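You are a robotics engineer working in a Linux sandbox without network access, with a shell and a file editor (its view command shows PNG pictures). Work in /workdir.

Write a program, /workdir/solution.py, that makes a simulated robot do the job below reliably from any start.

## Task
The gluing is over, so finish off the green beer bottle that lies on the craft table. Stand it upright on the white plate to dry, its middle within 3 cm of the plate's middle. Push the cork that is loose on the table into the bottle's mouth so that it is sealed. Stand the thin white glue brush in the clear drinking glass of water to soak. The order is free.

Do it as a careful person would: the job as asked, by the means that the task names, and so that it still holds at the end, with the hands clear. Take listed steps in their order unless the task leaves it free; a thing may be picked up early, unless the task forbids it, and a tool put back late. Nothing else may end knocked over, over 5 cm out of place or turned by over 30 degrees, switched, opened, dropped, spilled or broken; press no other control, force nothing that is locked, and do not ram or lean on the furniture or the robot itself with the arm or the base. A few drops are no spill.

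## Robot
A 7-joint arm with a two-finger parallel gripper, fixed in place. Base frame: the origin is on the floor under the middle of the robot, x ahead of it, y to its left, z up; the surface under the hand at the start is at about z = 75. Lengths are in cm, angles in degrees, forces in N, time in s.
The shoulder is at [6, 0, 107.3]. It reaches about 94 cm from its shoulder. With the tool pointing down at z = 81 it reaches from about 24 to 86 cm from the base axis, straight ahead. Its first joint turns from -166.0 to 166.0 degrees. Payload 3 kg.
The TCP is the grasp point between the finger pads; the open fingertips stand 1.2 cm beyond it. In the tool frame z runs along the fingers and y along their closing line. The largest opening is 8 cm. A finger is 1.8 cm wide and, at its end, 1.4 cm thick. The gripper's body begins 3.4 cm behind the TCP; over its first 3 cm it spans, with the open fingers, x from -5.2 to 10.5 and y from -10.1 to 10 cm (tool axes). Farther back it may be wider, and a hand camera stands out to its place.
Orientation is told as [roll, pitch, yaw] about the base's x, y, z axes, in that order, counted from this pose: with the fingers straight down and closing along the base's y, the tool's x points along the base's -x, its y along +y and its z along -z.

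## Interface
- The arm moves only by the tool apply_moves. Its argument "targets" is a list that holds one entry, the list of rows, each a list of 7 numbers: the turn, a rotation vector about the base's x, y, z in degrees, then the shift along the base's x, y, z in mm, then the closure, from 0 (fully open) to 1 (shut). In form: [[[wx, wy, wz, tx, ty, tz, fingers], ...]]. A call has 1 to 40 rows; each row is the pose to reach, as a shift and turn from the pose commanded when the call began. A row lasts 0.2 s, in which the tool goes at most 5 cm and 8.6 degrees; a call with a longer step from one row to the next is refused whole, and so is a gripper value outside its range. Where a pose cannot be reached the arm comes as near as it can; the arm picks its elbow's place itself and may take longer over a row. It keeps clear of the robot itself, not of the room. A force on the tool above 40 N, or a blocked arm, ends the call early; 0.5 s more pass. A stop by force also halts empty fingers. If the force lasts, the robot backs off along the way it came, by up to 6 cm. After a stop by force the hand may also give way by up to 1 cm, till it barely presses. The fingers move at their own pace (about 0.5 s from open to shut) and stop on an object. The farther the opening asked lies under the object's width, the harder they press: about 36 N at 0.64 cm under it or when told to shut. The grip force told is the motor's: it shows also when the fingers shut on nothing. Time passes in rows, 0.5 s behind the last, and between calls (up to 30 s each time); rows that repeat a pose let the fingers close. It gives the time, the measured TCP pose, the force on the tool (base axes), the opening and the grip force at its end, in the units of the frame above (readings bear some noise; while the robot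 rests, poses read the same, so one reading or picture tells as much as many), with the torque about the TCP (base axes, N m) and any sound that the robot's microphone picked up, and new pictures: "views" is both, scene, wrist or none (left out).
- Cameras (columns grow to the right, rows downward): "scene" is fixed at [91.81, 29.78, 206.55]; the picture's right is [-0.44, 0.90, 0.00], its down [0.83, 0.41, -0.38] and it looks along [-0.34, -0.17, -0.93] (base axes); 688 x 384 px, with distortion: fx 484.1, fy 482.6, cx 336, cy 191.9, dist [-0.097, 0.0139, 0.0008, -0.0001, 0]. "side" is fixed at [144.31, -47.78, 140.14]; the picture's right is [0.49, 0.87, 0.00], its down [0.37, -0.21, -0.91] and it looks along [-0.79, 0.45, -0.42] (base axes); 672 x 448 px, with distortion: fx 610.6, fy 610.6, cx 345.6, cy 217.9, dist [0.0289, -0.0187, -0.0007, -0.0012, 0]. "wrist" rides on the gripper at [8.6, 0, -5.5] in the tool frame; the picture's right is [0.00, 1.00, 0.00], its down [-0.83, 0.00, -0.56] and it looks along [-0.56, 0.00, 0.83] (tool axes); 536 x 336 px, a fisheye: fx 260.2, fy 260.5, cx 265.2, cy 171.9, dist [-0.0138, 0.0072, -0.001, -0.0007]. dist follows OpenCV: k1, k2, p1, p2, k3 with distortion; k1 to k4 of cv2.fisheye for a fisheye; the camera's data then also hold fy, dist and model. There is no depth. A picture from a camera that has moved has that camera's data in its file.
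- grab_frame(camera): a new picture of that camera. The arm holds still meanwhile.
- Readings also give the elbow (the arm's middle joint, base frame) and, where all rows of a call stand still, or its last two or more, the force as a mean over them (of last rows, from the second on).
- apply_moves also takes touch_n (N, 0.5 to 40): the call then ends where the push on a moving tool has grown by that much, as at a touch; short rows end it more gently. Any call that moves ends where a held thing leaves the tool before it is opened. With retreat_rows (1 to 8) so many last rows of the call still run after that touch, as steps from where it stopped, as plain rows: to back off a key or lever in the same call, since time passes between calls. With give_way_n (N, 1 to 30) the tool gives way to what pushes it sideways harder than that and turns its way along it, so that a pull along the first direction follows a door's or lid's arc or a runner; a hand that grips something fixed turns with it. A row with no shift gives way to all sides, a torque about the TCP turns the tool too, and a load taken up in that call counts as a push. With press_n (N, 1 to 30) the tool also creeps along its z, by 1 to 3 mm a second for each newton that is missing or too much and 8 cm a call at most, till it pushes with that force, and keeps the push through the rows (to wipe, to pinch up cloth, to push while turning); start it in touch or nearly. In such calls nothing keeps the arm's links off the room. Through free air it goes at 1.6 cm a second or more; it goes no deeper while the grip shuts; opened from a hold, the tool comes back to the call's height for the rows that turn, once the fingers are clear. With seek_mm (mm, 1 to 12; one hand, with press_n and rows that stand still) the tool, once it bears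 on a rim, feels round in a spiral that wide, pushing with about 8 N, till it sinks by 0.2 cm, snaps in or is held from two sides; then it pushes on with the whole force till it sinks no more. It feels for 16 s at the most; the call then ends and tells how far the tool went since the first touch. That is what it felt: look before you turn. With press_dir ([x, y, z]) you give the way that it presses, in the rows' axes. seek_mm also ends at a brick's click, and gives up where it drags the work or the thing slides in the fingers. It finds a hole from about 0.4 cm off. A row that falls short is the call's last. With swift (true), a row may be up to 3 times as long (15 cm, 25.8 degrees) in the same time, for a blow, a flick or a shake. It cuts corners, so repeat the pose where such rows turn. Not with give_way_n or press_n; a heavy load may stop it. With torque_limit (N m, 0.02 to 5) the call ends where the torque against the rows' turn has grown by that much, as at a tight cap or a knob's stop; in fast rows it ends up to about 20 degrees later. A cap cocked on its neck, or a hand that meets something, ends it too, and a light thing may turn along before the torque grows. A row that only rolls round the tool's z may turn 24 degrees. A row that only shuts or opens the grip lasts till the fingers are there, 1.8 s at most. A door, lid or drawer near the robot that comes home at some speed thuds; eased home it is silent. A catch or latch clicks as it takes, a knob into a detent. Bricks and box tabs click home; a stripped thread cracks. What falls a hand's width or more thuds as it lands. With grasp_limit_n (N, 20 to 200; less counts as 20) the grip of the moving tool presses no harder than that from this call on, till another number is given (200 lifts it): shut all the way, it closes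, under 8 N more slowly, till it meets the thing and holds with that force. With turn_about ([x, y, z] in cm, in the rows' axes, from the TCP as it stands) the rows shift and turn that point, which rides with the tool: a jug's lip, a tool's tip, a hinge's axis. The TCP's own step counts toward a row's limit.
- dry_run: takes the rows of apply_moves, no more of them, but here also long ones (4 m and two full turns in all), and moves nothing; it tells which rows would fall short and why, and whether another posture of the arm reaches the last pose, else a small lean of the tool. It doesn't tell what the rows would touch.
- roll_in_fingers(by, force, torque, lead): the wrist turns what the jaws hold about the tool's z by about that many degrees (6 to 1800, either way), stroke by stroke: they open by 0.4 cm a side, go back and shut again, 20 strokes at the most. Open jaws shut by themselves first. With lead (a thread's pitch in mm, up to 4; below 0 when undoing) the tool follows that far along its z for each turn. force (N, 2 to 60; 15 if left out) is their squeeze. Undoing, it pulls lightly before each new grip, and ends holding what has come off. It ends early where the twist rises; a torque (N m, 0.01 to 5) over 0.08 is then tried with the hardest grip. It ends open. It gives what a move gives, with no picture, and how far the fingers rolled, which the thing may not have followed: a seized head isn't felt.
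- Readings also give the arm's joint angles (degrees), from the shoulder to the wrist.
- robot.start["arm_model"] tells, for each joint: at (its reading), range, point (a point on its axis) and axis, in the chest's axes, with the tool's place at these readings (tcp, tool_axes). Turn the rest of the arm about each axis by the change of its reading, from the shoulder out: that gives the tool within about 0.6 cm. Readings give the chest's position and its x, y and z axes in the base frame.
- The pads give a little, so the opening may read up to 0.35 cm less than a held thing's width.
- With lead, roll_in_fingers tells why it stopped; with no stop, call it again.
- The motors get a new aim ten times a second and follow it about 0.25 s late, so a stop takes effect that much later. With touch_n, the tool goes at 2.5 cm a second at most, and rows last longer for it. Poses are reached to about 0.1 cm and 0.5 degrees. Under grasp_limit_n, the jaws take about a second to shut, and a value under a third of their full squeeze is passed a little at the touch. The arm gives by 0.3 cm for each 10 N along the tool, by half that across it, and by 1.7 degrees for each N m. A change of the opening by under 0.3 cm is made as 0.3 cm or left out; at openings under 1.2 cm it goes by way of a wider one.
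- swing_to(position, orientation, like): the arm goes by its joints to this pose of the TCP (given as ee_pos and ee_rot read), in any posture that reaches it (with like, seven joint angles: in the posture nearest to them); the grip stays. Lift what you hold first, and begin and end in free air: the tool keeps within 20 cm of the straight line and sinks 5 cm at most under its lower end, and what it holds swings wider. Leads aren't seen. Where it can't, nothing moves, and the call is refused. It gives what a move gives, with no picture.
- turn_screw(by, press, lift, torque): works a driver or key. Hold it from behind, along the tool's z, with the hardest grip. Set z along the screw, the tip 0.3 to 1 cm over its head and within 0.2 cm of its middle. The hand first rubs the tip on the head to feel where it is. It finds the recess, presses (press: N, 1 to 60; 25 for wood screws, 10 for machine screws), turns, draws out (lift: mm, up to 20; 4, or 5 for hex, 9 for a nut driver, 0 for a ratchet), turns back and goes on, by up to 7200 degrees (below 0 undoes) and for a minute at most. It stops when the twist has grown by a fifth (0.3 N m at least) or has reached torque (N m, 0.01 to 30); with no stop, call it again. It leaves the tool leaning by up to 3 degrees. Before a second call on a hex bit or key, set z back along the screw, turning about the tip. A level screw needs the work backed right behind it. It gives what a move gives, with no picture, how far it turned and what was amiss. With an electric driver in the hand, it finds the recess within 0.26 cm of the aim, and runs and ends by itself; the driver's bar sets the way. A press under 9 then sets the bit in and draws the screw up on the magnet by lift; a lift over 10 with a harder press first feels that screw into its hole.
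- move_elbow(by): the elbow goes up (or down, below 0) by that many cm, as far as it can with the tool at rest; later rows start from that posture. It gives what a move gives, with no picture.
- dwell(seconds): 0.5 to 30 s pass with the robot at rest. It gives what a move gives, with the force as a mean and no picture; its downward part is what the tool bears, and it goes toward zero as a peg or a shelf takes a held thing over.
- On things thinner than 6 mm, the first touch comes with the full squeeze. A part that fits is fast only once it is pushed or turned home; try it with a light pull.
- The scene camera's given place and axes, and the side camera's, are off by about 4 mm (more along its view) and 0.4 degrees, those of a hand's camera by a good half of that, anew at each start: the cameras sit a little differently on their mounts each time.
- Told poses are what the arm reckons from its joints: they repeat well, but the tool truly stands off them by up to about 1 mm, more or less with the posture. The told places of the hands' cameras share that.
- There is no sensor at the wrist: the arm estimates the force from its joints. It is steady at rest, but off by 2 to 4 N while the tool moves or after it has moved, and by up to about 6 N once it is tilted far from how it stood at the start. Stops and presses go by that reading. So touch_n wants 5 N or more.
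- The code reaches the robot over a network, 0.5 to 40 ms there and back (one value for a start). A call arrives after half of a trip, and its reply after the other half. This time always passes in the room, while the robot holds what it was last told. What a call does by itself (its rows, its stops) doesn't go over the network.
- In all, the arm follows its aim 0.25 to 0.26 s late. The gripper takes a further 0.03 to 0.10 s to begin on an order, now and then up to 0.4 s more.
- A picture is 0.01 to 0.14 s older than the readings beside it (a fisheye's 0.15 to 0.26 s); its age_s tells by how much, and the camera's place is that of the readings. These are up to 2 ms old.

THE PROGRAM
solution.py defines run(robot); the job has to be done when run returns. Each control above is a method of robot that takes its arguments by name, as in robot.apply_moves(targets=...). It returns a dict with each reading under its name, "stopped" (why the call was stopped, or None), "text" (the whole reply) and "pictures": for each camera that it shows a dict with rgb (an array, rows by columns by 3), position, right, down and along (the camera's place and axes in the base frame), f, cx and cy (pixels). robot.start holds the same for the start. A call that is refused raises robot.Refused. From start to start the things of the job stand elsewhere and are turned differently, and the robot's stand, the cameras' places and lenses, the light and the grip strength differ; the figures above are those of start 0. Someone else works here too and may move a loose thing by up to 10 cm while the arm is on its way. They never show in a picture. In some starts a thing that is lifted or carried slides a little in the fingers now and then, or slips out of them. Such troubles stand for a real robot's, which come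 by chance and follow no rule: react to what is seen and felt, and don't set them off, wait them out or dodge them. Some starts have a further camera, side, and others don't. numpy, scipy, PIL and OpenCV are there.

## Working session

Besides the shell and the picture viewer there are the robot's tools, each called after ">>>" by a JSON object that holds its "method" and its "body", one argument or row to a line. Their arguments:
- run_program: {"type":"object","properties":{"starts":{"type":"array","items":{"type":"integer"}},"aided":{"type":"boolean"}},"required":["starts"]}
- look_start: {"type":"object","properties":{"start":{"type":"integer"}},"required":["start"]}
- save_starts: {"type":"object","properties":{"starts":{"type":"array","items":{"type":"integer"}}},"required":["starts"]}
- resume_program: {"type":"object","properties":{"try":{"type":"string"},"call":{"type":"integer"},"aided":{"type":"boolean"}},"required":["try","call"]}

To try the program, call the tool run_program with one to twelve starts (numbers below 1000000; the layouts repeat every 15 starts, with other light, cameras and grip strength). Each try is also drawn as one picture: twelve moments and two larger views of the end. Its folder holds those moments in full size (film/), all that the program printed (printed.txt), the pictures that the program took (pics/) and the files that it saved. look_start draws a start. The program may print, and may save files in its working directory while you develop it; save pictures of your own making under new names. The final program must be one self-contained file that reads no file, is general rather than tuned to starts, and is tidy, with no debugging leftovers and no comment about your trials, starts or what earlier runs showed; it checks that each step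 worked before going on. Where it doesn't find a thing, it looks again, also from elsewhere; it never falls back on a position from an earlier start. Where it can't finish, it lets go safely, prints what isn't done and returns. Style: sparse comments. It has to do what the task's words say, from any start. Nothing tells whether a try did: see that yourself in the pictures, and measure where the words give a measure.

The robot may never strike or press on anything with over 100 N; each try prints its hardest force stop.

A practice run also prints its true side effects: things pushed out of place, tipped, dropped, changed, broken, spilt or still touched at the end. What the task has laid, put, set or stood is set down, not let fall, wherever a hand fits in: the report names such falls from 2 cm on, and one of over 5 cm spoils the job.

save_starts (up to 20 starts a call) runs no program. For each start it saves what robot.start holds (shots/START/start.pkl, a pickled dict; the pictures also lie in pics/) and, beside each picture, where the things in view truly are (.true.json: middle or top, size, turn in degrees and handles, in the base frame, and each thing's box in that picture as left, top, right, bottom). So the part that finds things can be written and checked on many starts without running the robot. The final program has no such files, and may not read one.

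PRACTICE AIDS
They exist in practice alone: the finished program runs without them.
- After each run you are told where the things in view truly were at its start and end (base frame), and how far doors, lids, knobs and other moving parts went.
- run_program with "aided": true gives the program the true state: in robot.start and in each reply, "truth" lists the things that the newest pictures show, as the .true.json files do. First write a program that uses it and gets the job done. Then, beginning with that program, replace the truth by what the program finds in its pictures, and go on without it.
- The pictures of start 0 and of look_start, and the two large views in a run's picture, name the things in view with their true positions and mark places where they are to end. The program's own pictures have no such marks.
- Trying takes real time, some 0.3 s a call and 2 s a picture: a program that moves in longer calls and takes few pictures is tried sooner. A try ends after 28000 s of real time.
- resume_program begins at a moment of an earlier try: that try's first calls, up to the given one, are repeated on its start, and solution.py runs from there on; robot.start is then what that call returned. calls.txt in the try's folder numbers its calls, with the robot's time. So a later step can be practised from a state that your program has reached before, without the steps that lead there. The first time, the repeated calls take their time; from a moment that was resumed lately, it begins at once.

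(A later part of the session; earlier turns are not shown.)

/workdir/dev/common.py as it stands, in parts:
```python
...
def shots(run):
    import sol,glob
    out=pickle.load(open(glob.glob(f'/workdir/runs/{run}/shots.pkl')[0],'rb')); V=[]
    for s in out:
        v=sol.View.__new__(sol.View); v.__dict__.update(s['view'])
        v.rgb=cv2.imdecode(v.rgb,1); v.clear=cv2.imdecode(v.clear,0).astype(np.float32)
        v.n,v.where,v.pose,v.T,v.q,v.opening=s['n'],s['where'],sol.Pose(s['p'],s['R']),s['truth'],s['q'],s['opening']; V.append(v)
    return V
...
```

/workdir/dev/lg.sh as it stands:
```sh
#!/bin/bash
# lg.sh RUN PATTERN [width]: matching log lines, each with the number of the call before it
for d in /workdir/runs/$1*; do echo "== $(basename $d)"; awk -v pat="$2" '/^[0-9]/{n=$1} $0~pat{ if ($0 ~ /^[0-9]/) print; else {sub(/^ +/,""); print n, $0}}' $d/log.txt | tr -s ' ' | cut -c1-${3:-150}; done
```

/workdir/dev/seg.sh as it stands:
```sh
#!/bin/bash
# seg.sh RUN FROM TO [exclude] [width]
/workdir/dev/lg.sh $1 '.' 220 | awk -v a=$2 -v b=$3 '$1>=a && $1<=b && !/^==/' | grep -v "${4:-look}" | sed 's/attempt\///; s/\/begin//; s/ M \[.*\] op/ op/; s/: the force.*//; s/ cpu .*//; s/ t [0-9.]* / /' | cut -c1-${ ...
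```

```bash
cd /workdir; cat src/70_job.py
```

```text
# ---------------------------------------------------------------- ways to take and to put things

BOTTLE_BALANCE = 13.0


def carrying(held, R, foot, axis):
    """The pose near the tool axes R that puts the held thing there."""
    R = aligned(R, held.axis, axis)
    return Pose(foot - R @ held.foot, R)


def brush_grasps(brush):
    for along, lean, roll in product((14.5, 15.5, 13, 11.5), (-25, -15, -5), (0, -12, 12)):
        R = turn(brush.axis, roll) @ hand(azimuth(brush.axis), lean)
        grasp = Pose(brush.at(along) + 0.9 * unit(np.cross(brush.axis, R[:, 1])), R)
        yield Way(0.25 * abs(along - 14.5) + 0.03 * (lean + 25) + 0.08 * abs(roll), [grasp.raised(10), grasp])


def bottle_grasps(bottle):
    if bottle.upright:
        for yaw in range(0, 360, 15):
            grasp = Pose(bottle.at(BOTTLE_BALANCE + 1), hand(yaw, -90)).backed(0.6)
            yield Way(0, [grasp.backed(10), grasp])
    else:
        for lean in (0, -4):
            grasp = Pose(bottle.at(BOTTLE_BALANCE), hand(azimuth(-bottle.axis), lean)).raised(0.5)
            yield Way(-0.3 * lean, [grasp.raised(13), grasp])


def cork_grasps(cork):
    """By its head if that can be done; else anyhow, to set it down where it can."""
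    middle, lying = cork.at(CORK_LENGTH / 2), abs(cork.axis[2]) < 0.7
    for lean in (-26, -15) if lying else ():
        grasp = Pose(cork.at(2.9) + 0.65 * UP, hand(azimuth(cork.axis), lean))
        yield Way(0.05 * (lean + 26), [grasp.raised(8), grasp])
    for yaw, lean in product(range(0, 360, 20), (15, 5, 25, 31) if cork.axis[2] > -0.7 else (25, 31)):
        R = hand(bearing(middle) + yaw, lean)
        grasp = Pose(middle + (0.8 if lying else 1.4) * UP - 0.5 * R[:, 2] * [1, 1, 0], R)
        yield Way(8 * lying + 0.02 * abs(lean - 15), [grasp.backed(2).raised(4.5), grasp])


def by_its_head(cork):
    return cork.axis[2] < -0.1 and cork.foot @ cork.axis < -2.4


def down_again(pose, cost=0.0):
    return Way(cost, [pose.raised(7), pose, pose.backed(7)])


def onto_open_table(room, pose):
    """Like this pose, at places that are roomy and easy to reach."""
    places, roomy = room.grid[::5, ::5], room.elbow_room[::5, ::5]
    handy = (roomy > 4) & (np.abs(level_gap(places, SHOULDER) - 55) < 15)
    for p, space in zip(places[handy], roomy[handy]):
        R = turn(UP, bearing(p) - bearing(pose.p)) @ pose.R
        yield down_again(Pose(at_height(p, pose.p[2]), R), 0.5 * max(15 - space, 0) + 0.06 * level_gap(p, pose.p))


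def into_glass(held, glass):
    for yaw, tilt in product(range(0, 360, 20), (24, 14)):
        axis = turn(heading(yaw + 90), tilt) @ UP
        down = carrying(held, hand(yaw, 45), glass.at(GLASS_FLOOR) - 0.085 * tilt * heading(yaw), axis)
        over = carrying(held, down.R, glass.at(GLASS_HEIGHT + 2), axis)
        yield Way(0.05 * (24 - tilt), [over.shifted(-9 * heading(yaw)), over, down, down.backed(6)])


def onto_plate(held, plate):
    for yaw in range(0, 360, 10):
        down = carrying(held, hand(yaw, -90), plate.at(PLATE_FLOOR), UP)
        yield Way(0, [down.raised(7), down, down.backed(8)])


def dragging_plate(plate, place):
    """With shut fingers against the inside of its wall."""
    way, low = unit(place - plate.foot), (PLATE_FLOOR + 1.7) * UP
    for yaw, lean in product(range(0, 360, 30), (0, 15)):
        R = hand(yaw, lean)
        start, end = Pose(plate.foot + low + 3.5 * way, R), Pose(place + low + (PLATE_WELL - 1) * way, R)
        yield Way(0.05 * lean, [start.raised(8), start, end, end.shifted(6 * UP - 2 * way)])


def over_mouth(held, mouth):
    for yaw in range(0, 360, 20):
        over = carrying(held, hand(bearing(mouth) + yaw, 15), mouth, UP)
        yield Way(0, [over.raised(3.5), over.raised(0.5)])


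def onto_cork(top):
    for yaw, lean in product(range(0, 360, 30), (0, 12, 24)):
        R = hand(bearing(top) + yaw, lean)
        press = Pose(top - R @ [0.6 * np.sign(lean), 0, 1.2], R)
        yield Way(0.03 * lean, [press.raised(2.5), press])


# Ways to take it, the opening before and with it, its middle along its axis, and how much higher it may lie.
Grip = namedtuple("Grip", "ways opening width middle slack")
GRIPS = {"brush": Grip(brush_grasps, 1.6, (0.2, 1.0), BRUSH_LENGTH / 2, 0.9),
         "bottle": Grip(bottle_grasps, WIDE_OPEN, (6.8, 7.8), BOTTLE_LENGTH / 2, 2.6),
         "cork": Grip(cork_grasps, 4.8, (1.4, 3.9), CORK_LENGTH / 2, 0.9)}


# ---------------------------------------------------------------- the job

class Job:
    TRIES = 5

    def __init__(self, robot):
        self.arm = Arm(robot)
        self.troubles = (Setback, robot.Refused)
        self.things = {}
        self.overview, self.surveys = None, 0
        self.taken_from = self.plate_before_slip = None
        self.pressed = False

    def known(self, name):
        if name not in self.things:
            raise Setback(f"the {name} is not in sight")
        return self.things[name]

    def begin(self, ways, touching=None):
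        """Go to the first pose of the best way, and tell its poses."""
        room = self.arm.room
        room.furnish({name: thing for name, thing in self.things.items() if name != touching})
        poses, goal = self.arm.plan(ways)
        if touching:
            room.furnish(self.things)
        self.arm.travel(goal)
        return poses

    def survey(self):
        """Look over the whole table from above everything on it, from other places each time."""
        arm = self.arm
        views, shots = [arm.look("scene")], []
        arm.room = arm.room or Room(views, {})
        arm.set_fingers(WIDE_OPEN)
        near = arm.room.grid[arm.room.top & (level_gap(arm.room.grid, SHOULDER) < 88)]
        edge = (4, 12, 8)[self.surveys % 3]
        bearings = np.linspace(*np.percentile(bearing(near), [edge, 100 - edge]).clip(-95, 95), 4)
        if abs(bearings[0] - bearing(arm.pose.p)) > abs(bearings[-1] - bearing(arm.pose.p)):
            bearings = bearings[::-1]
        self.surveys += 1
        for i, (yaw, radius) in enumerate([(b, 35 + edge) for b in bearings] + [(b, 66) for b in bearings[::-1]]):
            self.begin(Way(0.05 * abs(off) + 0.1 * abs(out),
                           [Pose(at_height(SHOULDER, 111) + (radius + out) * heading(yaw + off), hand(yaw, edge - 12))])
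                       for off, out in product((0, -10, 10, -20, 20), (0, -6, 6)))
            shots.append((arm.look(), arm.pose))
            if i in (0, 3):
                views.append(arm.look("scene"))
        eye = locate_hand_camera([view for view, _ in shots], arm.pose)
        if eye is not None:
            arm.eye = eye
        for view, pose in shots:
            view.eye = pose.p + pose.R @ arm.eye
            views.append(view)
        grid, _, top = table_cells(views)
        self.overview = Search(views, grid[top].min(0), grid[top].max(0))
        for name in ("plate", "glass", "bottle", "brush"):
            last = self.things.get(name)
            if name == "brush" and last and last.axis[2] > 0.5:
                continue
            found = self.overview.find(name, last)
            if found or name != "glass":  # from afar the glass is easily missed
                self.note(name, found)
        arm.room = Room(views, self.things)

    def note(self, name, found):
        """Keep the best placing of a thing; it is forgotten if there is none."""
        self.things.pop(name, None)
        if found:
            self.things[name] = found[0]
        return self.things.get(name)

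    def update(self, name, views, near, last=None):
        radius = 16 if name in ("glass", "cork") else 24
        return self.note(name, Search.around(views, near, radius).find(name, last))

    def inspect(self, p, distance, lean):
        """Two close pictures of a place, from different sides."""
        views = []
        for side in sorted((-35, 35), key=lambda side: self.arm.pose.R[:, 0] @ heading(bearing(p) + side)):
            self.begin(Way(0.02 * abs(yaw) + 0.03 * abs(more) + 3 * (far - 1),
                           [self.arm.viewpoint(p, hand(bearing(p) + side + yaw, lean + more), far * distance)])
                       for yaw, more, far in product((0, -20, 20), (0, -15, 15), (1, 1.25, 1.6)))
            views.append(self.arm.look())
        return views

    def confirm(self, name, places, distance, lean):
        """Look closely at each place till the thing is found."""
        for p in places:
            views = self.inspect(p, distance, lean)
            if self.update(name, views, p):
                return views
        raise Setback(f"the {name} is not in sight")

    def approach(self, name):
        """Hover over a thing till it is seen where it was expected; tells the grasp and the way in."""
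        grip = GRIPS[name]
        for _ in range(4):
            before = self.known(name)
            hover, grasp = self.begin(grip.ways(before), touching=name)
            views, way_in = [self.arm.look()], unit(grasp.p - hover.p)
            if name == "cork":  # one view is too little to place the cork anew
                if CORK.fit(views, before, LEVEL, span=0.15, pull=0.2).score < 0.25:
                    raise Setback("the cork is not where it was")
                return grasp, way_in
            self.update(name, views, before.at(grip.middle), before)
            thing = self.known(name)
            if level_gap(thing.at(grip.middle), before.at(grip.middle)) < 1.2 and thing.axis @ before.axis > 0.99:
                return carrying(before.seen_from(grasp), grasp.R, thing.foot, thing.axis), way_in
        raise Setback(f"the {name} does not keep still")

    def pick(self, name):
        """Lift a thing; tells how it lies in the tool's frame."""
        arm, grip = self.arm, GRIPS[name]
        arm.set_fingers(grip.opening)
        grasp, way_in = self.approach(name)
        arm.move(grasp.shifted(-(0.6 + grip.slack + grip.width[1] / 2) * way_in))
        if name == "brush":
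            there = arm.feel(grasp.raised(-0.3), 0.2, 6) < grip.slack
            arm.move(arm.pose.raised(0.12))
        else:
            there = arm.feel(grasp, 0.4, 8) < grip.slack
        if there:
            arm.grip()
        if not there or not grip.width[0] < arm.opening < grip.width[1]:
            arm.set_fingers(grip.opening)
            arm.move(grasp.shifted(-8 * way_in))
            raise Setback(f"the fingers missed the {name}" if there else f"something is in the way at the {name}")
        held = self.things.pop(name).seen_from(grasp if name == "bottle" else arm.pose)
        held = Thing(held.foot * [1, 0, 1], unit(held.axis * [1, 0, 1]))
        arm.load = np.array([[*held.at(t), radius] for t, radius, _ in DISCS[name]])
        arm.load_width, self.taken_from = arm.opening, arm.pose
        arm.move(arm.pose.raised(7))
        return held

    def set_down(self, ways):
        arm = self.arm
        _, down, _ = self.begin(ways)
        arm.move(down.raised(2.5))
        arm.feel(down.raised(-1.2), 0.2, 7)
        arm.set_fingers(min(arm.opening + 1.5, WIDE_OPEN))
        arm.move(arm.pose.backed(7), 1.0)

    def put_back(self):
        if self.arm.load_width:
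            self.set_down([down_again(self.taken_from, -5), *onto_open_table(self.arm.room, self.taken_from)])

    def check_hold(self, outline, held, view, slides, **how):
        """How the held thing lies now, should it have slid or swivelled between the fingers."""
        pose = self.arm.pose
        thing, closing = held.carried_to(pose), pose.R[:, 1]
        across = np.cross(closing, thing.axis)
        seen = outline.fit([view], thing, np.diag(slides) @ [thing.axis, across, closing],
                           [1.5 * closing, 0.3 * across], pivot=-held.foot @ held.axis, fine=0.02, **how)
        return seen.seen_from(pose) if seen.score > 0.3 else held

    def brush_soaks(self):
        glasses = self.overview.find("glass", self.things.get("glass"), least=0.1)
        glasses = [self.things["glass"], *glasses] if "glass" in self.things else glasses
        views = self.confirm("glass", [glass.at(GLASS_HEIGHT) for glass in glasses], 26, 0)
        brush = brush_in_glass(views, self.things["glass"])
        if brush.score > 0.22:
            self.things["brush"] = brush
        elif "brush" in self.things and self.things["brush"].axis[2] > 0.5:
            del self.things["brush"]
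        return brush.score > 0.22

    def soak_brush(self):
        arm = self.arm
        held = self.pick("brush")
        for _ in range(4):
            before = self.known("glass")
            _, over, down, _ = self.begin(into_glass(held, before), touching="glass")
            if not self.update("glass", [arm.look()], before.foot, before):
                self.confirm("glass", [before.at(GLASS_HEIGHT)], 36, 10)
            elif level_gap(self.things["glass"].foot, before.foot) < 0.8:
                break
        else:
            raise Setback("the glass does not keep still")
        arm.move(over)
        if arm.feel(down, 0.5, 8) > 3:
            arm.move(over)
            raise Setback("the brush did not go into the glass")
        arm.set_fingers(2.4)
        self.things["brush"] = held.carried_to(arm.pose)
        arm.move(arm.pose.backed(6))

    def bottle_stands(self):
        bottle, plate = self.known("bottle"), self.known("plate")
        if not bottle.upright:
            return False
        views = self.inspect((bottle.at(24) + plate.foot) / 2, 40, 10)
        bottle = self.update("bottle", views, bottle.foot, bottle)
        plate = self.update("plate", views, plate.foot, plate)
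        return bool(bottle and plate and bottle.upright and level_gap(bottle.foot, plate.foot) < 2.4)

    def restore_plate(self):
        """Slide the plate back if a falling bottle has knocked it away."""
        arm, before, self.plate_before_slip = self.arm, self.plate_before_slip, None
        if before and level_gap(self.known("plate").foot, before.foot) > 3.5:
            arm.set_fingers(0)
            _, start, end, away = self.begin(dragging_plate(self.things["plate"], before.foot), touching="plate")
            if arm.feel(start) < 0.5:
                arm.feel(end, 0.4, 15)
            arm.move(arm.pose.shifted(away.p - end.p))
            self.survey()

    def stand_bottle(self):
        self.restore_plate()
        plate = self.known("plate")
        try:
            self.put_on_plate(self.pick("bottle"), plate)
        except Slip:
            self.plate_before_slip = self.things["plate"]
            raise

    def put_on_plate(self, held, plate):
        arm = self.arm
        for _ in range(4):
            _, down, _ = self.begin(onto_plate(held, plate), touching="plate")
            held = self.check_hold(HELD_BOTTLE, held, arm.look(at_load=True), (1, 0.1, 0.05), span=0.6)
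            views = [arm.look(camera) for camera in arm.fixed_cameras]
            seen = Search.around(views, plate.foot, 24).find("plate", plate, least=0.4)
            if seen and level_gap(seen[0].foot, plate.foot) > 1.8:
                plate = self.note("plate", seen)
            elif angle_between(arm.pose.R @ held.axis, UP) < 4:
                break
        down = carrying(held, down.R, plate.at(PLATE_FLOOR), UP)
        arm.move(down.raised(3), 1.0)
        if not 0.3 < arm.feel(down.raised(-1.8), 0.2, 8) < 2.9:
            arm.move(down.raised(7))
            raise Setback("the bottle did not come to rest on the plate's floor")
        arm.set_fingers(WIDE_OPEN)
        self.things["bottle"] = Thing(plate.at(PLATE_FLOOR), UP)
        arm.move(arm.pose.backed(8), 1.0)

    def cork_in_mouth(self):
        bottle = self.known("bottle")
        if not bottle.upright:
            raise Setback("the bottle is not standing")
        views = self.inspect(bottle.at(BOTTLE_LENGTH), 16, 15)
        empty = votes(views, "green", bottle.at(BOTTLE_LENGTH - 0.1)[None])[0] > 0.4
        outline = NECK if empty else CORKED_NECK
        seen = outline.fit(views, bottle, np.diag([1, 1, 0.5]), span=0.5, fine=0.02, pull=0.02)
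        if seen.score < 0.25 or np.linalg.norm(seen.foot - bottle.foot) > 1:
            raise Setback("the bottle's neck is not where it was")
        self.things["bottle"] = seen
        return not empty

    def bottle_sealed(self):
        return self.pressed and self.cork_in_mouth()

    def cork_places(self):
        """Specks from the survey that are seen again from high above; only then may the hand go low."""
        for p in self.overview.cork_spots(4, 0.25):
            least = 0.33 + 0.003 * level_gap(p, self.known("bottle").foot)
            yield from Search.around(self.inspect(p, 42, 10), p, 16).cork_spots(2, least)

    def fetch_cork(self):
        places = self.cork_places()
        for _ in range(4):
            self.confirm("cork", (at_height(p, TABLE + 1.5) for p in places), 18, 15)
            held = self.pick("cork")
            if by_its_head(held):
                return held
            p, R = self.taken_from
            if (R @ held.axis)[2] < -0.7 and p[2] > TABLE + 2.5:  # it stood on its head: lay it over
                R = turn(R[:, 1], 52) @ R
            self.set_down(onto_open_table(self.arm.room, Pose(p, R)))
            places = [self.arm.pose.backed(-7).p]
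        raise Setback("the cork could not be taken by its head")

    def insert_cork(self, held):
        arm, bottle = self.arm, self.known("bottle")
        for sideways, ahead in product((0, 0.25, -0.25), (0, 0.25, -0.25, 0.5, -0.5)):
            self.begin(over_mouth(held, bottle.at(BOTTLE_LENGTH)))
            view = arm.look(at_load=True)
            held = self.check_hold(CORK, held, view, (2.5, 1, 0.5), span=0.2, pull=0.12)
            seen = NECK.fit([view], bottle, LEVEL, span=0.4, fine=0.02)
            if seen.score < 0.12 or level_gap(seen.foot, bottle.foot) > 1.2:
                raise Setback("the bottle's neck is not where it was")
            mouth = bottle.at(BOTTLE_LENGTH) + ((seen.foot - bottle.foot) / 2).clip(-0.1, 0.1)
            mouth += sideways * arm.pose.R[:, 1] + ahead * np.cross(arm.pose.R[:, 1], UP)
            over = carrying(held, arm.pose.R, mouth, UP)
            arm.move(over.raised(1.2), 1.0)
            arm.move(over.raised(0.6), 1.0)
            if arm.feel(over.raised(-1.4), 0.15, 7) < 0.7:
                arm.set_fingers(4)
                arm.move(arm.pose.raised(4))
                return
            arm.move(over.raised(3.5))
        raise Setback("the cork did not go into the mouth")

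    def press_cork(self):
        arm = self.arm
        arm.set_fingers(0)
        for force in (22, 32):
            _, press = self.begin(onto_cork(self.known("bottle").at(CORKED_LENGTH)))
            reply = arm.line(press.raised(-2), 0.15, touch_n=force)
            height = arm.pose.p[2] - press.p[2]
            arm.move(arm.pose.raised(5))
            if abs(height) < 0.6 and ("snap" in reply["text"] or force > 30):
                return
        raise Setback("the cork did not go home")

    def cork_bottle(self):
        self.pressed = False
        if not self.cork_in_mouth():
            self.insert_cork(self.fetch_cork())
        self.press_cork()
        self.pressed = True

    def attempt(self, step, holds):
        """Do a step till the pictures show that it holds, with a new survey after each setback."""
        for setbacks in range(self.TRIES):
            self.arm.variety = 0.3 * setbacks
            try:
                self.put_back()
                if self.overview is None:
                    self.survey()
                if not holds():
                    step()
                    if not holds():
                        raise Setback("it does not look done")
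                return True
            except self.troubles as trouble:
                print(f"{step.__name__}: {trouble}")
                self.overview = None
        return False

    def let_go(self):
        """Put back what is still held, or failing that lower it onto what lies below."""
        arm = self.arm
        with suppress(*self.troubles):
            self.put_back()
        with suppress(*self.troubles):
            if arm.load_width:
                arm.feel(Pose(at_height(arm.pose.p, TABLE), arm.pose.R), 1.0)
                arm.set_fingers(WIDE_OPEN)
                arm.move(arm.pose.backed(7), 1.0)


def run(robot):
    job = Job(robot)
    for _ in range(2):  # the second round makes sure that everything still holds
        soaks = job.attempt(job.soak_brush, job.brush_soaks)
        stands = job.attempt(job.stand_bottle, job.bottle_stands)
        sealed = stands and job.attempt(job.cork_bottle, job.bottle_sealed)
    job.let_go()
    undone = [what for what, done in (("the brush is not standing in the glass", soaks),
                                      ("the bottle is not standing on the plate's middle", stands),
                                      ("the bottle is not corked", sealed)) if not done]
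    print("Not done: " + "; ".join(undone) if undone else "Done.")
```

```bash
cd /workdir; dev/lg.sh 021_start113 'limit|fit CORK|40 N' 200 | head -40; dev/seg.sh 021_start112 25 50 zzz 170
```

```text
== 021_start113
32 apply t 38.9 [34.28, 33.17, 76.48] [ 0 25 170] F [-0.2, -2.6, -0.8] M [0.34 0.08 0.1 ] op 1.6 g 0.0 stopped in row 11: the force on the tool passed its limit at
88 fit CORK score 0.69 moved [-0.15 0.04 0. ] turned 0.0 tilt 0.0 0 err [-0.03 -0.1 0. ]
96 fit CORK score 0.63 moved [-0.35 -0.19 0.15] turned 5.6 tilt 5.4 3 err [-0.22 -0.28 0.1 ]
102 fit CORK score 0.64 moved [ 0. -0.01 0.03] turned 1.0 tilt 1.0 8 err [-0.26 -0.28 0.02]
108 fit CORK score 0.66 moved [0. 0.03 0.02] turned 0.7 tilt 0.5 7 err [-0.27 -0.28 0.05]
114 fit CORK score 0.66 moved [-0.04 -0.03 0.03] turned 0.4 tilt 0.4 6 err [-0.29 -0.36 0.1 ]
120 fit CORK score 0.65 moved [-0.01 0.01 0.01] turned 0.4 tilt 0.4 7 err [-0.29 -0.25 0.19]
133 fit CORKED_NECK score 0.58 moved [-0.04 0.05 -0.26] turned 0.0 tilt 0.0 0 err [ 0.08 0.03 -0.24]
147 fit CORKED_NECK score 0.56 moved [0. 0.01 0.03] turned 0.0 tilt 0.0 0 err [ 0.11 -0. -0.21]
25 look wrist brush_soaks/confirm/inspect
25 find glass scores [np.float64(0.7)] at [63.77 -2.7 80. ] [0. 0. 1.] err [0.07 0. 0. ]
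25 fit BRUSH score 0.06 moved [-0.43 -0.27 -0.13] turned 1.8 tilt 27.5 1 err [ 10.85 -46.36 8.48]
26 apply [58.97, 1.35, 101.85] [ 0 0 -38] F [-0.7, -0.2, 0.1] op 1.6 g 0.0 
26 plan soak_brush/pick/approach way [(6, 0.6)] gap/strain 8.6#19/0.0 2.6#0/0.0
27 swing [55.93, 43.64, 86.21] [ 0 5 -7] F [-0.1, 1.1, 0.2] op 1.6 g 0.0 q [32 37 10 98 -3 50 49] dq 0 
28 look wrist soak_brush/pick/approach
28 find brush scores [0.71, 0.7, 0.7] at [50.18 44.22 75.4 ] [ 0.99 -0.12 0. ] err [-0.62 0.12 0. ]
29 apply [55.54, 43.51, 78.44] [ 0 5 -7] F [-0.1, 2.1, -0.3] op 1.6 g 0.1 
30 apply [55.48, 43.52, 76.3] [ 0 5 -7] F [-0.1, 1.7, 1.5] op 1.6 g 0.2 stopped in row 13
31 apply [55.48, 43.54, 76.4] [ 0 5 -7] F [-0.1, 2.0, 0.3] op 1.6 g 0.0 
32 apply [55.47, 43.54, 76.4] [ 0 5 -7] F [0.0, 1.9, 0.4] op 0.48 g 21.4 
32 INHAND glue brush None -> [ 4.7 -0.03 1.41] tilt 1
33 apply [55.47, 43.54, 76.4] [ 0 5 -7] F [0.0, 1.8, 0.3] op 0.48 g 35.3 
34 apply [55.53, 43.52, 83.43] [ 0 5 -7] F [1.0, 0.4, -0.1] op 0.48 g 35.1 
34 plan soak_brush way [(12, 0.0)] gap/strain 6.3#-13/0.0 11.4#19/0.0 3.7#19/0.0 3.7#19/0.0
35 swing [68.45, 20.3, 113.96] [ 12 -10 53] F [0.4, 1.6, -0.6] op 0.48 g 34.9 q [ -4 19 22 86 8 76 -40] dq 2 
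36 swing [65.82, -6.13, 100.56] [ 0 -61 120] F [0.4, 1.8, -0.8] op 0.48 g 34.9 q [ -45 49 39 73 18 106 -127] dq 0 
37 look wrist soak_brush
37 find glass scores [] at [] [] err None
37 plan soak_brush/confirm/inspect way [(0, 0.0)] gap/strain 3.8#-13/0.0
38 swing [60.57, -5.16, 107.79] [ 17 -31 74] F [-0.5, 3.3, -0.3] op 0.48 g 35.3 q [-49 12 36 107 24 82 -98] dq 3 
39 swing [50.21, -11.17, 107.65] [ 0 -10 32] F [0.0, 0.8, -0.4] op 0.48 g 35.4 q [-57 -24 38 139 27 57 -68] dq 2 
40 look wrist soak_brush/confirm/inspect
40 plan soak_brush/confirm/inspect way [(0, 0.0)] gap/strain 6.2#36/0.0
41 swing [51.08, 7.29, 107.68] [ 0 -10 -37] F [1.1, 0.1, 0.1] op 0.48 g 35.3 q [-41 -30 49 140 19 55 32] dq 2 
42 look wrist soak_brush/confirm/inspect
42 find glass scores [] at [] [] err None
42 PRINT soak_brush: the glass is not in sight
42 plan put_back/set_down way [(0, -5)] gap/strain 1.3#-13/0.0 2.7#0/0.0 7.2#-13/0.0
43 swing [58.2, 25.36, 109.12] [ 9 -6 -20] F [-0.5, 0.6, -0.3] op 0.48 g 34.5 q [-12 -1 38 119 3 51 44] dq 2 
44 swing [58.76, 44.84, 96.78] [ 6 -5 -7] F [0.0, 0.8, -0.5] op 0.48 g 34.5 q [ 21 29 22 98 -14 47 55] dq 0 
45 swing [55.52, 43.54, 83.44] [ 0 5 -7] F [-0.2, 0.7, 0.5] op 0.48 g 34.9 q [ 23 40 20 98 -13 47 55] dq 1 
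46 apply [55.44, 43.5, 78.9] [ 0 5 -7] F [-0.3, 0.4, 0.4] op 0.48 g 35.0 
47 apply [55.45, 43.55, 76.4] [ 0 5 -7] F [-0.4, 1.2, 0.4] op 0.48 g 35.2 stopped in row 15
48 apply [55.45, 43.55, 76.4] [ 0 5 -7] F [-0.5, 1.1, 0.1] op 1.97 g 0.1 
49 apply [56.01, 43.42, 83.31] [ 0 5 -7] F [-0.5, 0.9, -0.4] op 1.97 g 0.1 
50 look scene survey
```

```bash
cd /workdir; dev/seg.sh 021_start113 26 40 zzz 200; grep -n '^32 ' runs/021_start113/log.txt; cat runs/021_start113/printed.txt; ls runs/021_start113; sed -n 28,36p runs/021_start113/calls.txt | cut -c1-300; cat dev/off.py
```

```text
26 apply [26.38, 75.47, 101.36] [ 0 0 91] F [-1.1, -1.3, -1.9] op 1.6 g 0.1 
26 plan soak_brush/pick/approach way [(0, 0.0)] gap/strain 8.2#18/0.0 1.9#18/0.0
27 swing [36.77, 66.21, 97.37] [-17 11 110] F [0.1, -1.3, -2.5] op 1.6 g 0.0 q [ 65 37 6 81 -27 62 -29] dq 0 
28 swing [41.09, 51.18, 92.61] [-15 26 136] F [-0.3, -0.6, 0.1] op 1.6 g 0.1 q [ 58 21 2 116 -45 44 -46] dq 3 
29 swing [34.41, 33.27, 86.28] [ 0 25 169] F [1.5, -0.6, -0.3] op 1.6 g 0.1 q [ 50 5 0 150 -62 25 -62] dq 6 
30 look wrist soak_brush/pick/approach
30 find brush scores [0.58, 0.58, 0.58] at [39.61 32.29 75.4 ] [-0.98 0.17 0. ] err [ 0.51 -0.31 0. ]
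31 apply [34.36, 33.29, 78.35] [ 0 25 170] F [-0.8, -1.1, 1.8] op 1.6 g 0.0 
32 apply [34.28, 33.17, 76.48] [ 0 25 170] F [-0.2, -2.6, -0.8] op 1.6 g 0.0 stopped in row 11
33 apply [34.31, 33.19, 76.57] [ 0 25 170] F [1.0, -2.3, -2.3] op 1.6 g 0.1 
34 apply [34.31, 33.2, 76.57] [ 0 25 170] F [1.0, -2.3, -2.3] op 0.49 g 17.4 
34 INHAND glue brush None -> [ 3.89 -0.16 3.1 ] tilt 1
35 apply [34.31, 33.2, 76.57] [ 0 25 170] F [1.1, -2.2, -2.2] op 0.45 g 27.9 
36 apply [34.3, 33.19, 83.56] [ 0 25 170] F [-0.9, -1.9, -0.3] op 0.45 g 27.8 
36 plan soak_brush way [(10, 0.0)] gap/strain 6.1#-13/0.0 15.6#19/0.0 5.5#19/0.0 9.1#19/0.0
37 swing [30.68, 40.86, 89.48] [-12 14 152] F [0.3, -2.5, -0.7] op 0.45 g 27.6 q [ 54 4 4 147 -42 20 -57] dq 8 
38 swing [26.54, 46.91, 95.99] [-19 0 139] F [-0.3, -2.1, -0.2] op 0.45 g 27.5 q [ 41 -2 25 146 -16 19 -59] dq 2 
39 swing [25.13, 64.1, 98.65] [-18 -21 127] F [-1.3, -1.7, 0.4] op 0.45 g 28.2 q [ 42 20 32 119 -12 18 -44] dq 1 
40 swing [27.05, 77.13, 100.78] [ 0 -41 100] F [-1.7, -1.5, -0.2] op 0.45 g 28.7 q [ 42 42 39 92 -8 18 -29] dq 1 
51:32 apply t 38.9 [34.28, 33.17, 76.48] [  0  25 170] F [-0.2, -2.6, -0.8] M [0.34 0.08 0.1 ] op 1.6 g 0.0  stopped in row 11: the force on the tool passed its limit at
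147 Done.
147 cpu 28 MB 265
calls.txt
film
film.png
log.txt
pics
printed.txt
shots.pkl
solution.py
28 33.0 s swing_to
29 34.6 s swing_to
30 34.7 s grab_frame
31 36.2 s apply_moves
32 38.9 s apply_moves
33 39.6 s apply_moves
34 41.3 s apply_moves
35 42.5 s apply_moves
36 43.8 s apply_moves
import sol, numpy as np
from common import *
from sol import *
np.set_printoptions(precision=2,suppress=True,linewidth=200)
def start_of(run):
    import re,os
    s=int(re.search(r'start(\d+)',run).group(1))
    return load(s if os.path.exists(f'/workdir/shots/{s}/start.pkl') else s%15)
def first_survey(V):
    out=[]
    for v in V:
        if 'survey' not in v.where: break
        out.append(v)
    return out
def boxes(T):
    for n,t in T.items():
        if 'size' in t and 'foot_top_z' in t: yield n,np.array(t['centre']),np.array(t['size']),t['foot_top_z'],t.get('yaw',0)
def crop(v,p,r=16,k=4):
    x,y=v.project(np.array(p,float)); 
    im=cv2.getRectSubPix(v.rgb,(2*r,2*r),(float(x),float(y)))
    return cv2.resize(im,None,fx=k,fy=k,interpolation=cv2.INTER_CUBIC)
def sees(v,p): return v.read('clear',v.project(np.array([p],float)))[0]>.5
def true(V,name):
    for v in V:
        if name in v.T: return np.array(v.T[name]['centre'],float)
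def surveys(pat):
    for run in runs(pat):
        V=shots(run); cur=[]
        for v in V+[None]:
            if v is not None and 'survey' in v.where: cur.append(v)
            else:
                if len(cur)>=10: yield run+':%d'%cur[-1].n,cur[-11:],cur[-1].T
                cur=[]
def allsurveys(pat):
    for s in SURV:
        V,T,K=sviews(s); yield 's%d'%s,[v for v in V if v.cam!='side'],T
    yield from surveys(pat)
class FakeRobot:
    class Refused(Exception): pass
    def __init__(s,start): s.start=start
def arm_at(run,q=None,opening=8):
    a=Arm(FakeRobot(start_of(run) if isinstance(run,str) else load(run)))
    if q is not None: setq(a,q)
    a.opening=opening; return a
def setq(a,q):
    a.q=np.array(q,float); t,R,_,_=a.model.forward(a.q); a.pose=Pose(t[0],R[0])
def held_bottles(pat):
    for run in runs(pat):
        V=shots(run)
        W=[v for v in V if v.where.endswith('stand_bottle') and v.fisheye and 7<v.opening<7.8]
        if W:
            v=W[0]; t=v.T['beer bottle']; c=(np.array(t['centre'])-v.pose.p)@v.pose.R
            yield run,v,c,t['tilt']
def thaw(d):
    v=View.__new__(View); v.__dict__.update(d); v.rgb=cv2.imdecode(v.rgb,1); v.clear=cv2.imdecode(v.clear,0).astype(np.float32); return v
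def corksets():
    import pickle
    for name,V,T in pickle.load(open('/tmp/corks.pkl','rb')): yield name,[thaw(v) for v in V],T
def overview(V):
    g,_,top=table_cells(V); return Search(V,g[top].min(0),g[top].max(0))
```

```bash
cd /workdir; dev/seg.sh 021_start113 84 147 'look|plan' 170
```

```text
84 swing [-0.03, 66.83, 85.65] [ 0 -15 58] F [-1.8, -2.4, -0.7] op 7.99 g 0.0 q [ 97 33 -1 108 -18 28 53] dq 0 
85 look wrist cork_bottle/fetch_cork/confirm/inspect
85 find cork scores [0.71, 0.51, 0.45] at [ 2.12 69.86 76.6 ] [0. 0. 1.] err [ 0.12 -0.14 0. ]
86 apply [-0.05, 66.88, 85.64] [ 0 -15 58] F [-0.6, -1.3, -0.4] op 4.81 g 0.1 
86 plan cork_bottle/fetch_cork/pick/approach way [(64, np.float64(0.0))] gap/strain 5.2#36/0.0 6.2#0/0.0
87 swing [1.7, 69.32, 84.39] [ 0 -15 53] F [0.5, -1.7, -1.3] op 4.81 g 0.1 q [ 97 38 -3 102 -17 30 56] dq 0 
88 look wrist cork_bottle/fetch_cork/pick/approach
88 fit CORK score 0.69 moved [-0.15 0.04 0. ] turned 0.0 tilt 0.0 0 err [-0.03 -0.1 0. ]
89 apply [1.91, 69.56, 81.56] [ 0 -15 53] F [-0.8, -2.5, 1.1] op 4.81 g 0.1 
90 apply [2.08, 69.7, 77.96] [ 0 -15 54] F [-0.1, -2.2, -1.9] op 4.81 g 0.0 
91 apply [2.09, 69.7, 77.97] [ 0 -15 53] F [0.1, -1.9, -1.7] op 2.03 g 16.6 
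91 INHAND bottle cork None -> [0.19 0.11 1.37] tilt 3
92 apply [2.09, 69.7, 77.97] [ 0 -15 53] F [0.1, -1.9, -1.6] op 2.02 g 28.0 
93 apply [2.03, 69.7, 84.9] [ 0 -15 53] F [0.2, -3.0, -0.8] op 2.02 g 27.6 
93 plan cork_bottle/insert_cork way [(16, 0)] gap/strain 3.6#-2/0.0 3.3#-2/0.0
94 swing [12.63, 63.12, 112.84] [ 8 -24 41] F [-1.9, -2.6, -1.1] op 2.02 g 27.0 q [ 89 2 -3 115 -16 41 53] dq 2 
95 swing [20.07, 51.05, 109.73] [ 0 -15 34] F [-0.9, -1.1, -1.2] op 2.02 g 28.1 q [ 83 -10 -6 129 -14 51 51] dq 3 
96 look wrist cork_bottle/insert_cork
96 fit CORK score 0.63 moved [-0.35 -0.19 0.15] turned 5.6 tilt 5.4 3 err [-0.22 -0.28 0.1 ]
96 fit NECK score 0.47 moved [-0.13 -0.03 0. ] turned 0.0 tilt 0.0 0 err [-0.01 -0.05 0.01]
97 apply [20.18, 50.94, 107.16] [ 0 -20 35] F [0.1, -0.7, 0.4] op 2.02 g 27.5 
98 apply [20.16, 51.11, 106.7] [ -1 -20 35] F [-1.3, -1.8, 3.1] op 2.02 g 26.9 
99 apply [20.08, 51.03, 106.0] [ 0 -21 34] F [1.2, 0.5, 2.9] op 2.02 g 27.7 stopped in row 10
100 apply [20.24, 51.01, 109.5] [ -1 -20 34] F [1.0, -1.8, 0.6] op 2.02 g 27.5 
100 plan cork_bottle/insert_cork way [(16, 0)] gap/strain 3.5#-2/0.0 3.0#-2/0.0
101 swing [20.25, 51.02, 109.52] [ 0 -20 34] F [-1.4, -2.2, 0.5] op 2.02 g 27.4 q [ 81 -11 -3 132 -20 46 56] dq 0 
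102 look wrist cork_bottle/insert_cork
102 fit CORK score 0.64 moved [ 0. -0.01 0.03] turned 1.0 tilt 1.0 8 err [-0.26 -0.28 0.02]
102 fit NECK score 0.48 moved [-0.08 -0.1 0. ] turned 0.0 tilt 0.0 0 err [ 0.04 -0.13 0.01]
103 apply [20.41, 51.18, 107.21] [ -1 -20 35] F [-1.4, -0.8, -0.3] op 2.02 g 27.6 
104 apply [20.4, 51.18, 106.68] [ -1 -19 34] F [1.2, -1.1, -2.2] op 2.02 g 27.4 
105 apply [20.37, 51.24, 106.06] [ -1 -19 34] F [-0.1, -1.9, 1.3] op 2.02 g 27.3 stopped in row 7
106 apply [20.41, 51.17, 109.45] [ 0 -20 34] F [1.0, -0.9, -0.5] op 2.02 g 27.9 
106 plan cork_bottle/insert_cork way [(16, 0)] gap/strain 3.5#-2/0.0 2.9#-2/0.0
107 swing [20.27, 51.03, 109.43] [ -1 -19 34] F [0.4, -0.9, -1.1] op 2.02 g 28.0 q [ 80 -10 -2 131 -19 47 55] dq 0 
108 look wrist cork_bottle/insert_cork
108 fit CORK score 0.66 moved [0. 0.03 0.02] turned 0.7 tilt 0.5 7 err [-0.27 -0.28 0.05]
108 fit NECK score 0.49 moved [-0.1 -0.08 0. ] turned 0.0 tilt 0.0 0 err [ 0.02 -0.1 0.01]
109 apply [20.03, 50.95, 107.27] [ -1 -19 34] F [1.3, -0.4, 0.3] op 2.02 g 28.2 
110 apply [19.95, 50.89, 106.57] [ -1 -18 34] F [-0.4, -1.8, 0.7] op 2.02 g 27.4 
111 apply [20.02, 50.95, 106.0] [ 0 -18 34] F [0.5, -1.5, 0.8] op 2.02 g 27.5 stopped in row 9
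112 apply [20.06, 50.85, 109.46] [ -1 -19 34] F [-0.4, -1.4, -1.8] op 2.02 g 27.2 
112 plan cork_bottle/insert_cork way [(16, 0)] gap/strain 3.4#-2/0.0 2.8#-2/0.0
113 swing [20.29, 51.08, 109.45] [ -1 -19 34] F [-0.6, -2.7, 0.6] op 2.02 g 27.3 q [ 79 -10 -1 130 -18 48 54] dq 0 
114 look wrist cork_bottle/insert_cork
114 fit CORK score 0.66 moved [-0.04 -0.03 0.03] turned 0.4 tilt 0.4 6 err [-0.29 -0.36 0.1 ]
114 fit NECK score 0.47 moved [-0.1 -0.1 0. ] turned 0.0 tilt 0.0 0 err [ 0.03 -0.12 0.01]
115 apply [20.64, 51.34, 107.17] [ -1 -19 35] F [-0.4, -1.5, -0.4] op 2.02 g 27.6 
116 apply [20.61, 51.34, 106.54] [ -1 -19 34] F [0.1, -1.0, 1.2] op 2.02 g 26.9 
117 apply [20.64, 51.39, 106.08] [ -1 -19 34] F [-1.0, -3.1, 3.4] op 2.02 g 27.8 stopped in row 8
118 apply [20.73, 51.29, 109.4] [ -1 -19 34] F [1.1, -1.6, -1.0] op 2.02 g 27.8 
118 plan cork_bottle/insert_cork way [(16, 0)] gap/strain 3.4#-2/0.0 2.7#-2/0.0
119 swing [20.3, 51.06, 109.43] [ -1 -19 34] F [0.5, -1.7, -0.7] op 2.02 g 27.5 q [ 78 -10 0 131 -18 47 54] dq 0 
120 look wrist cork_bottle/insert_cork
120 fit CORK score 0.65 moved [-0.01 0.01 0.01] turned 0.4 tilt 0.4 7 err [-0.29 -0.25 0.19]
120 fit NECK score 0.46 moved [-0.18 -0.2 0. ] turned 0.0 tilt 0.0 0 err [-0.06 -0.22 0.01]
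121 apply [19.82, 50.72, 107.19] [ -1 -19 34] F [0.4, -1.1, -0.6] op 2.02 g 27.2 
122 apply [19.82, 50.7, 106.52] [ 0 -20 34] F [1.7, -1.5, 0.8] op 2.02 g 27.3 
123 apply [19.8, 50.75, 104.63] [ 0 -20 34] F [-1.1, -0.4, 0.6] op 2.02 g 27.4 
124 apply [19.77, 50.74, 104.61] [ -1 -20 34] F [-1.3, -0.4, -1.3] op 4.01 g 0.0 
125 apply [19.8, 50.73, 108.54] [ -1 -20 34] F [-0.7, -2.6, -0.3] op 4.01 g 0.1 
126 apply [19.8, 50.73, 108.56] [ -1 -20 34] F [-0.7, -2.3, -0.2] op 0.0 g 20.6 
126 plan cork_bottle/press_cork way [(30, 0.0)] gap/strain 4.0#-2/0.0 6.0#4/0.0
127 swing [20.28, 51.06, 108.23] [ 0 0 15] F [2.2, -1.3, -1.0] op 0.0 g 21.0 q [ 75 -3 -1 121 0 62 60] dq 1 
128 apply [20.18, 51.12, 105.64] [ 0 0 14] F [-0.1, -2.2, 2.2] op 0.0 g 21.0 stopped in row 26
129 apply [20.16, 51.04, 110.57] [ 0 0 14] F [1.1, -2.7, -2.4] op 0.0 g 21.2 
129 plan bottle_sealed/cork_in_mouth/inspect way [(0, 0.0)] gap/strain 6.9#-2/0.0
130 swing [18.45, 49.66, 111.0] [ 0 -15 39] F [1.2, -2.6, 1.3] op 0.0 g 20.9 q [ 75 -14 3 131 -11 51 45] dq 1 
131 look wrist bottle_sealed/cork_in_mouth/inspect
131 plan bottle_sealed/cork_in_mouth/inspect way [(0, 0.0)] gap/strain 6.9#-2/0.0
132 swing [20.96, 48.88, 111.0] [ 0 -15 109] F [1.0, -1.8, 1.1] op 0.0 g 20.7 q [ 83 -14 -12 132 8 50 -43] dq 4 
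133 look wrist bottle_sealed/cork_in_mouth/inspect
133 fit CORKED_NECK score 0.58 moved [-0.04 0.05 -0.26] turned 0.0 tilt 0.0 0 err [ 0.08 0.03 -0.24]
133 find glass scores [np.float64(0.48), np.float64(0.48), np.float64(0.2)] at [26.29 81.24 80. ] [0. 0. 1.] err [ 0.09 -0.16 0. ]
133 plan brush_soaks/confirm/inspect way [(6, 0.45)] gap/strain 12.6#13/0.0
134 swing [25.94, 61.68, 108.07] [ -1 -14 110] F [-1.1, -1.1, 0.7] op 0.0 g 20.9 q [ 80 11 -11 106 14 52 -47] dq 1 
135 swing [29.71, 72.0, 99.31] [ 0 -15 111] F [-1.2, -2.8, -0.3] op 0.0 g 21.3 q [ 76 36 -8 81 18 53 -51] dq 1 
136 look wrist brush_soaks/confirm/inspect
136 plan brush_soaks/confirm/inspect way [(18, 0.4)] gap/strain 13.0#-2/0.0
137 swing [23.34, 76.05, 101.4] [ 0 0 61] F [-0.7, -1.6, -1.5] op 0.0 g 20.9 q [ 85 53 -17 47 13 81 12] dq 1 
138 look wrist brush_soaks/confirm/inspect
138 find glass scores [np.float64(0.68)] at [26.39 81.46 80. ] [0. 0. 1.] err [0.19 0.06 0. ]
138 fit BRUSH score 0.51 moved [ 0.16 -0.09 -0.02] turned 1.0 tilt 29.0 61 err [ 0.19 -0.02 0.28]
138 plan bottle_stands/inspect way [(0, 0.0)] gap/strain 4.3#28/0.0
139 swing [15.0, 61.83, 114.0] [ 2 -2 46] F [-0.8, -0.7, -0.1] op 0.0 g 20.2 q [88 10 -7 96 2 72 35] dq 2 
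140 swing [5.9, 39.62, 112.21] [ 0 -10 40] F [0.8, -0.6, -0.1] op 0.0 g 20.5 q [ 91 -33 2 144 -8 62 56] dq 3 
141 look wrist bottle_stands/inspect
141 plan bottle_stands/inspect way [(0, 0.0)] gap/strain 18.0#-2/0.0
142 swing [26.17, 34.09, 112.22] [ 0 -10 110] F [-1.1, -3.1, -0.1] op 0.0 g 20.6 q [ 97 -40 -35 144 -16 64 -36] dq 1 
143 look wrist bottle_stands/inspect
143 find bottle scores [0.7, 0.7] at [20.21 51.09 89.06] [0. 0. 1.] err [ 0.11 -0.01 -0.24]
143 find plate scores [0.79, 0.79] at [19.79 51.57 75. ] [0. 0. 1.] err [ 0.09 -0.23 -1.1 ]
143 plan bottle_sealed/cork_in_mouth/inspect way [(0, 0.0)] gap/strain 6.7#-2/0.0
144 swing [20.93, 48.99, 110.78] [ 0 -15 109] F [0.8, -4.2, -0.9] op 0.0 g 21.0 q [109 -17 -36 132 -2 50 -36] dq 1 
145 look wrist bottle_sealed/cork_in_mouth/inspect
145 plan bottle_sealed/cork_in_mouth/inspect way [(0, 0.0)] gap/strain 6.7#-2/0.0
146 swing [18.49, 49.68, 110.7] [ 0 -15 39] F [0.7, -3.1, -0.1] op 0.0 g 21.5 q [ 93 -14 -14 131 -17 52 49] dq 1 
147 look wrist bottle_sealed/cork_in_mouth/inspect
147 fit CORKED_NECK score 0.56 moved [0. 0.01 0.03] turned 0.0 tilt 0.0 0 err [ 0.11 -0. -0.21]
147 PRINT Done.
147 END bottle [ 0.4 -0.7 13.2] cork [ 0. 0. 13.6] brush [-0.2 2. 3.6]
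147 PRINT
```

```bash
cd /workdir/dev; cat common.py | head -60; cat > /tmp/a.py <<'E'
from off import *
V=shots('021_start113'); W=shots('021_start112')
g=lambda V,n:[v for v in V if v.n==n][0]
ims=[g(V,30).rgb,g(V,96).rgb,g(W,37).rgb,g(W,40).rgb,g(W,42).rgb,g(W,25).rgb]
im=np.vstack([np.hstack(ims[:2]),np.hstack(ims[2:4]),np.hstack(ims[4:])])
cv2.imwrite('/workdir/view/m.png',im[...,::-1])
E
PYTHONPATH=. python /tmp/a.py
```

```text
import pickle, json, numpy as np, cv2
def load(s):
    return pickle.load(open(f'/workdir/shots/{s}/start.pkl','rb'))
def truth(s):
    import glob
    T={}
    for f in sorted(glob.glob(f'/workdir/shots/{s}/pics/*.true.json')):
        for t in json.load(open(f))['things']:
            T.setdefault(t['name'],t)
    return T
def save(name,rgb):
    cv2.imwrite('/workdir/view/'+name,cv2.cvtColor(rgb,cv2.COLOR_RGB2BGR) if rgb.ndim==3 else rgb)
def grid(ims,n):
    h=max(i.shape[0] for i in ims); w=max(i.shape[1] for i in ims)
    rows=(len(ims)+n-1)//n
    G=np.zeros((rows*h,n*w,3),np.uint8)
    for k,i in enumerate(ims):
        if i.ndim==2: i=np.dstack([i]*3)
        G[k//n*h:k//n*h+i.shape[0],k%n*w:k%n*w+i.shape[1]]=i
    return G
def survey(s):
    import glob
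    return pickle.load(open(glob.glob(f'/workdir/runs/005_start{s}/survey.pkl')[0],'rb'))
SURV=[30,32,34,35,37,38,39,40,43,44]
def pic(run,name):
    import glob
    f=glob.glob(f'/workdir/runs/{run}*/pics/{name}*.png')[0]
    p=json.load(open(f[:-4]+'.json')); p['rgb']=cv2.imread(f)[...,::-1].copy(); return p
def sviews(s):
    import sol
    S=survey(s); K=sol.Kinematics(S['start']); out=[]; T={}
    for v in S['views']:
        w=sol.View(v['pic']); w.pose=sol.Pose(v['p'],v['R']); w.cam=v['cam']; out.append(w)
        for t in v['truth']:
            if 'centre' in t: T[t['name']]=t
        if w.fisheye:
            B=sol.finger_balls(8); w.hide(v['p']+B[:,:3]@v['R'].T,B[:,3]+.7); w.clear[290:]=0
        else:
            c,r=K.balls(np.radians(v['q']),sol.finger_balls(8)); w.hide(c[0],r+1.5)
    W=[w for w in out if w.fisheye]; e=sol.locate_hand_camera(W,W[-1].pose)
    for w in W: w.told=w.eye; w.eye=w.pose.p+w.pose.R@e
    for t in S['start']['truth']:
        if t['name']=='plate' and 'top' in t: T['plate']={'centre':t['top'],'size':[23.3,23.3,2.2],'foot_top_z':[75,77.2]}
    if 'bottle cork' not in T:
        b=T['beer bottle']; T['bottle cork']={'centre':(np.array(b['centre'])+sol.turn(sol.UP,b['yaw']+148)@[46.6,-9,-2.1]).round(1).tolist()}
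    return out,T,K
def shots(run):
    import sol,glob
    out=pickle.load(open(glob.glob(f'/workdir/runs/{run}/shots.pkl')[0],'rb')); V=[]
    for s in out:
        v=sol.View.__new__(sol.View); v.__dict__.update(s['view'])
        v.rgb=cv2.imdecode(v.rgb,1); v.clear=cv2.imdecode(v.clear,0).astype(np.float32)
        v.n,v.where,v.pose,v.T,v.q,v.opening=s['n'],s['where'],sol.Pose(s['p'],s['R']),s['truth'],s['q'],s['opening']; V.append(v)
    return V
def runs(pat):
    import glob,re
    return sorted((d.split('/')[-2] for p in pat.split(',') for d in glob.glob(f'/workdir/runs/{p}*/shots.pkl')),key=lambda n:[int(x) for x in re.findall(r'\d+',n)])
def draw(v,outline,thing,im=None,col=(255,0,255)):
    im=v.rgb.copy() if im is None else im
    p,n,sh=outline.trace(v.eye,thing.foot[None],thing.axis[None])Traceback (most recent call last):
  File "/tmp/a.py", line 1, in <module>
    from off import *
  File "/workdir/dev/off.py", line 1, in <module>
    import sol, numpy as np
  File "/workdir/dev/sol.py", line 7, in <module>
    import cv2
ModuleNotFoundError: No module named 'cv2'
```

View /workdir/view/m.png

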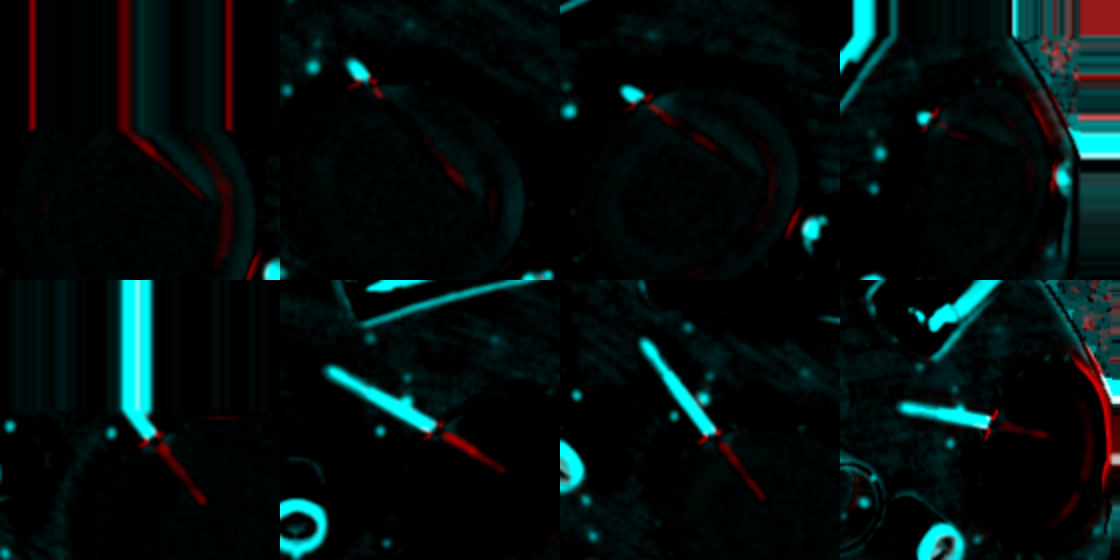

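```bash
cd /workdir/dev; python - < /tmp/a.py
```

```text
(no output)
```

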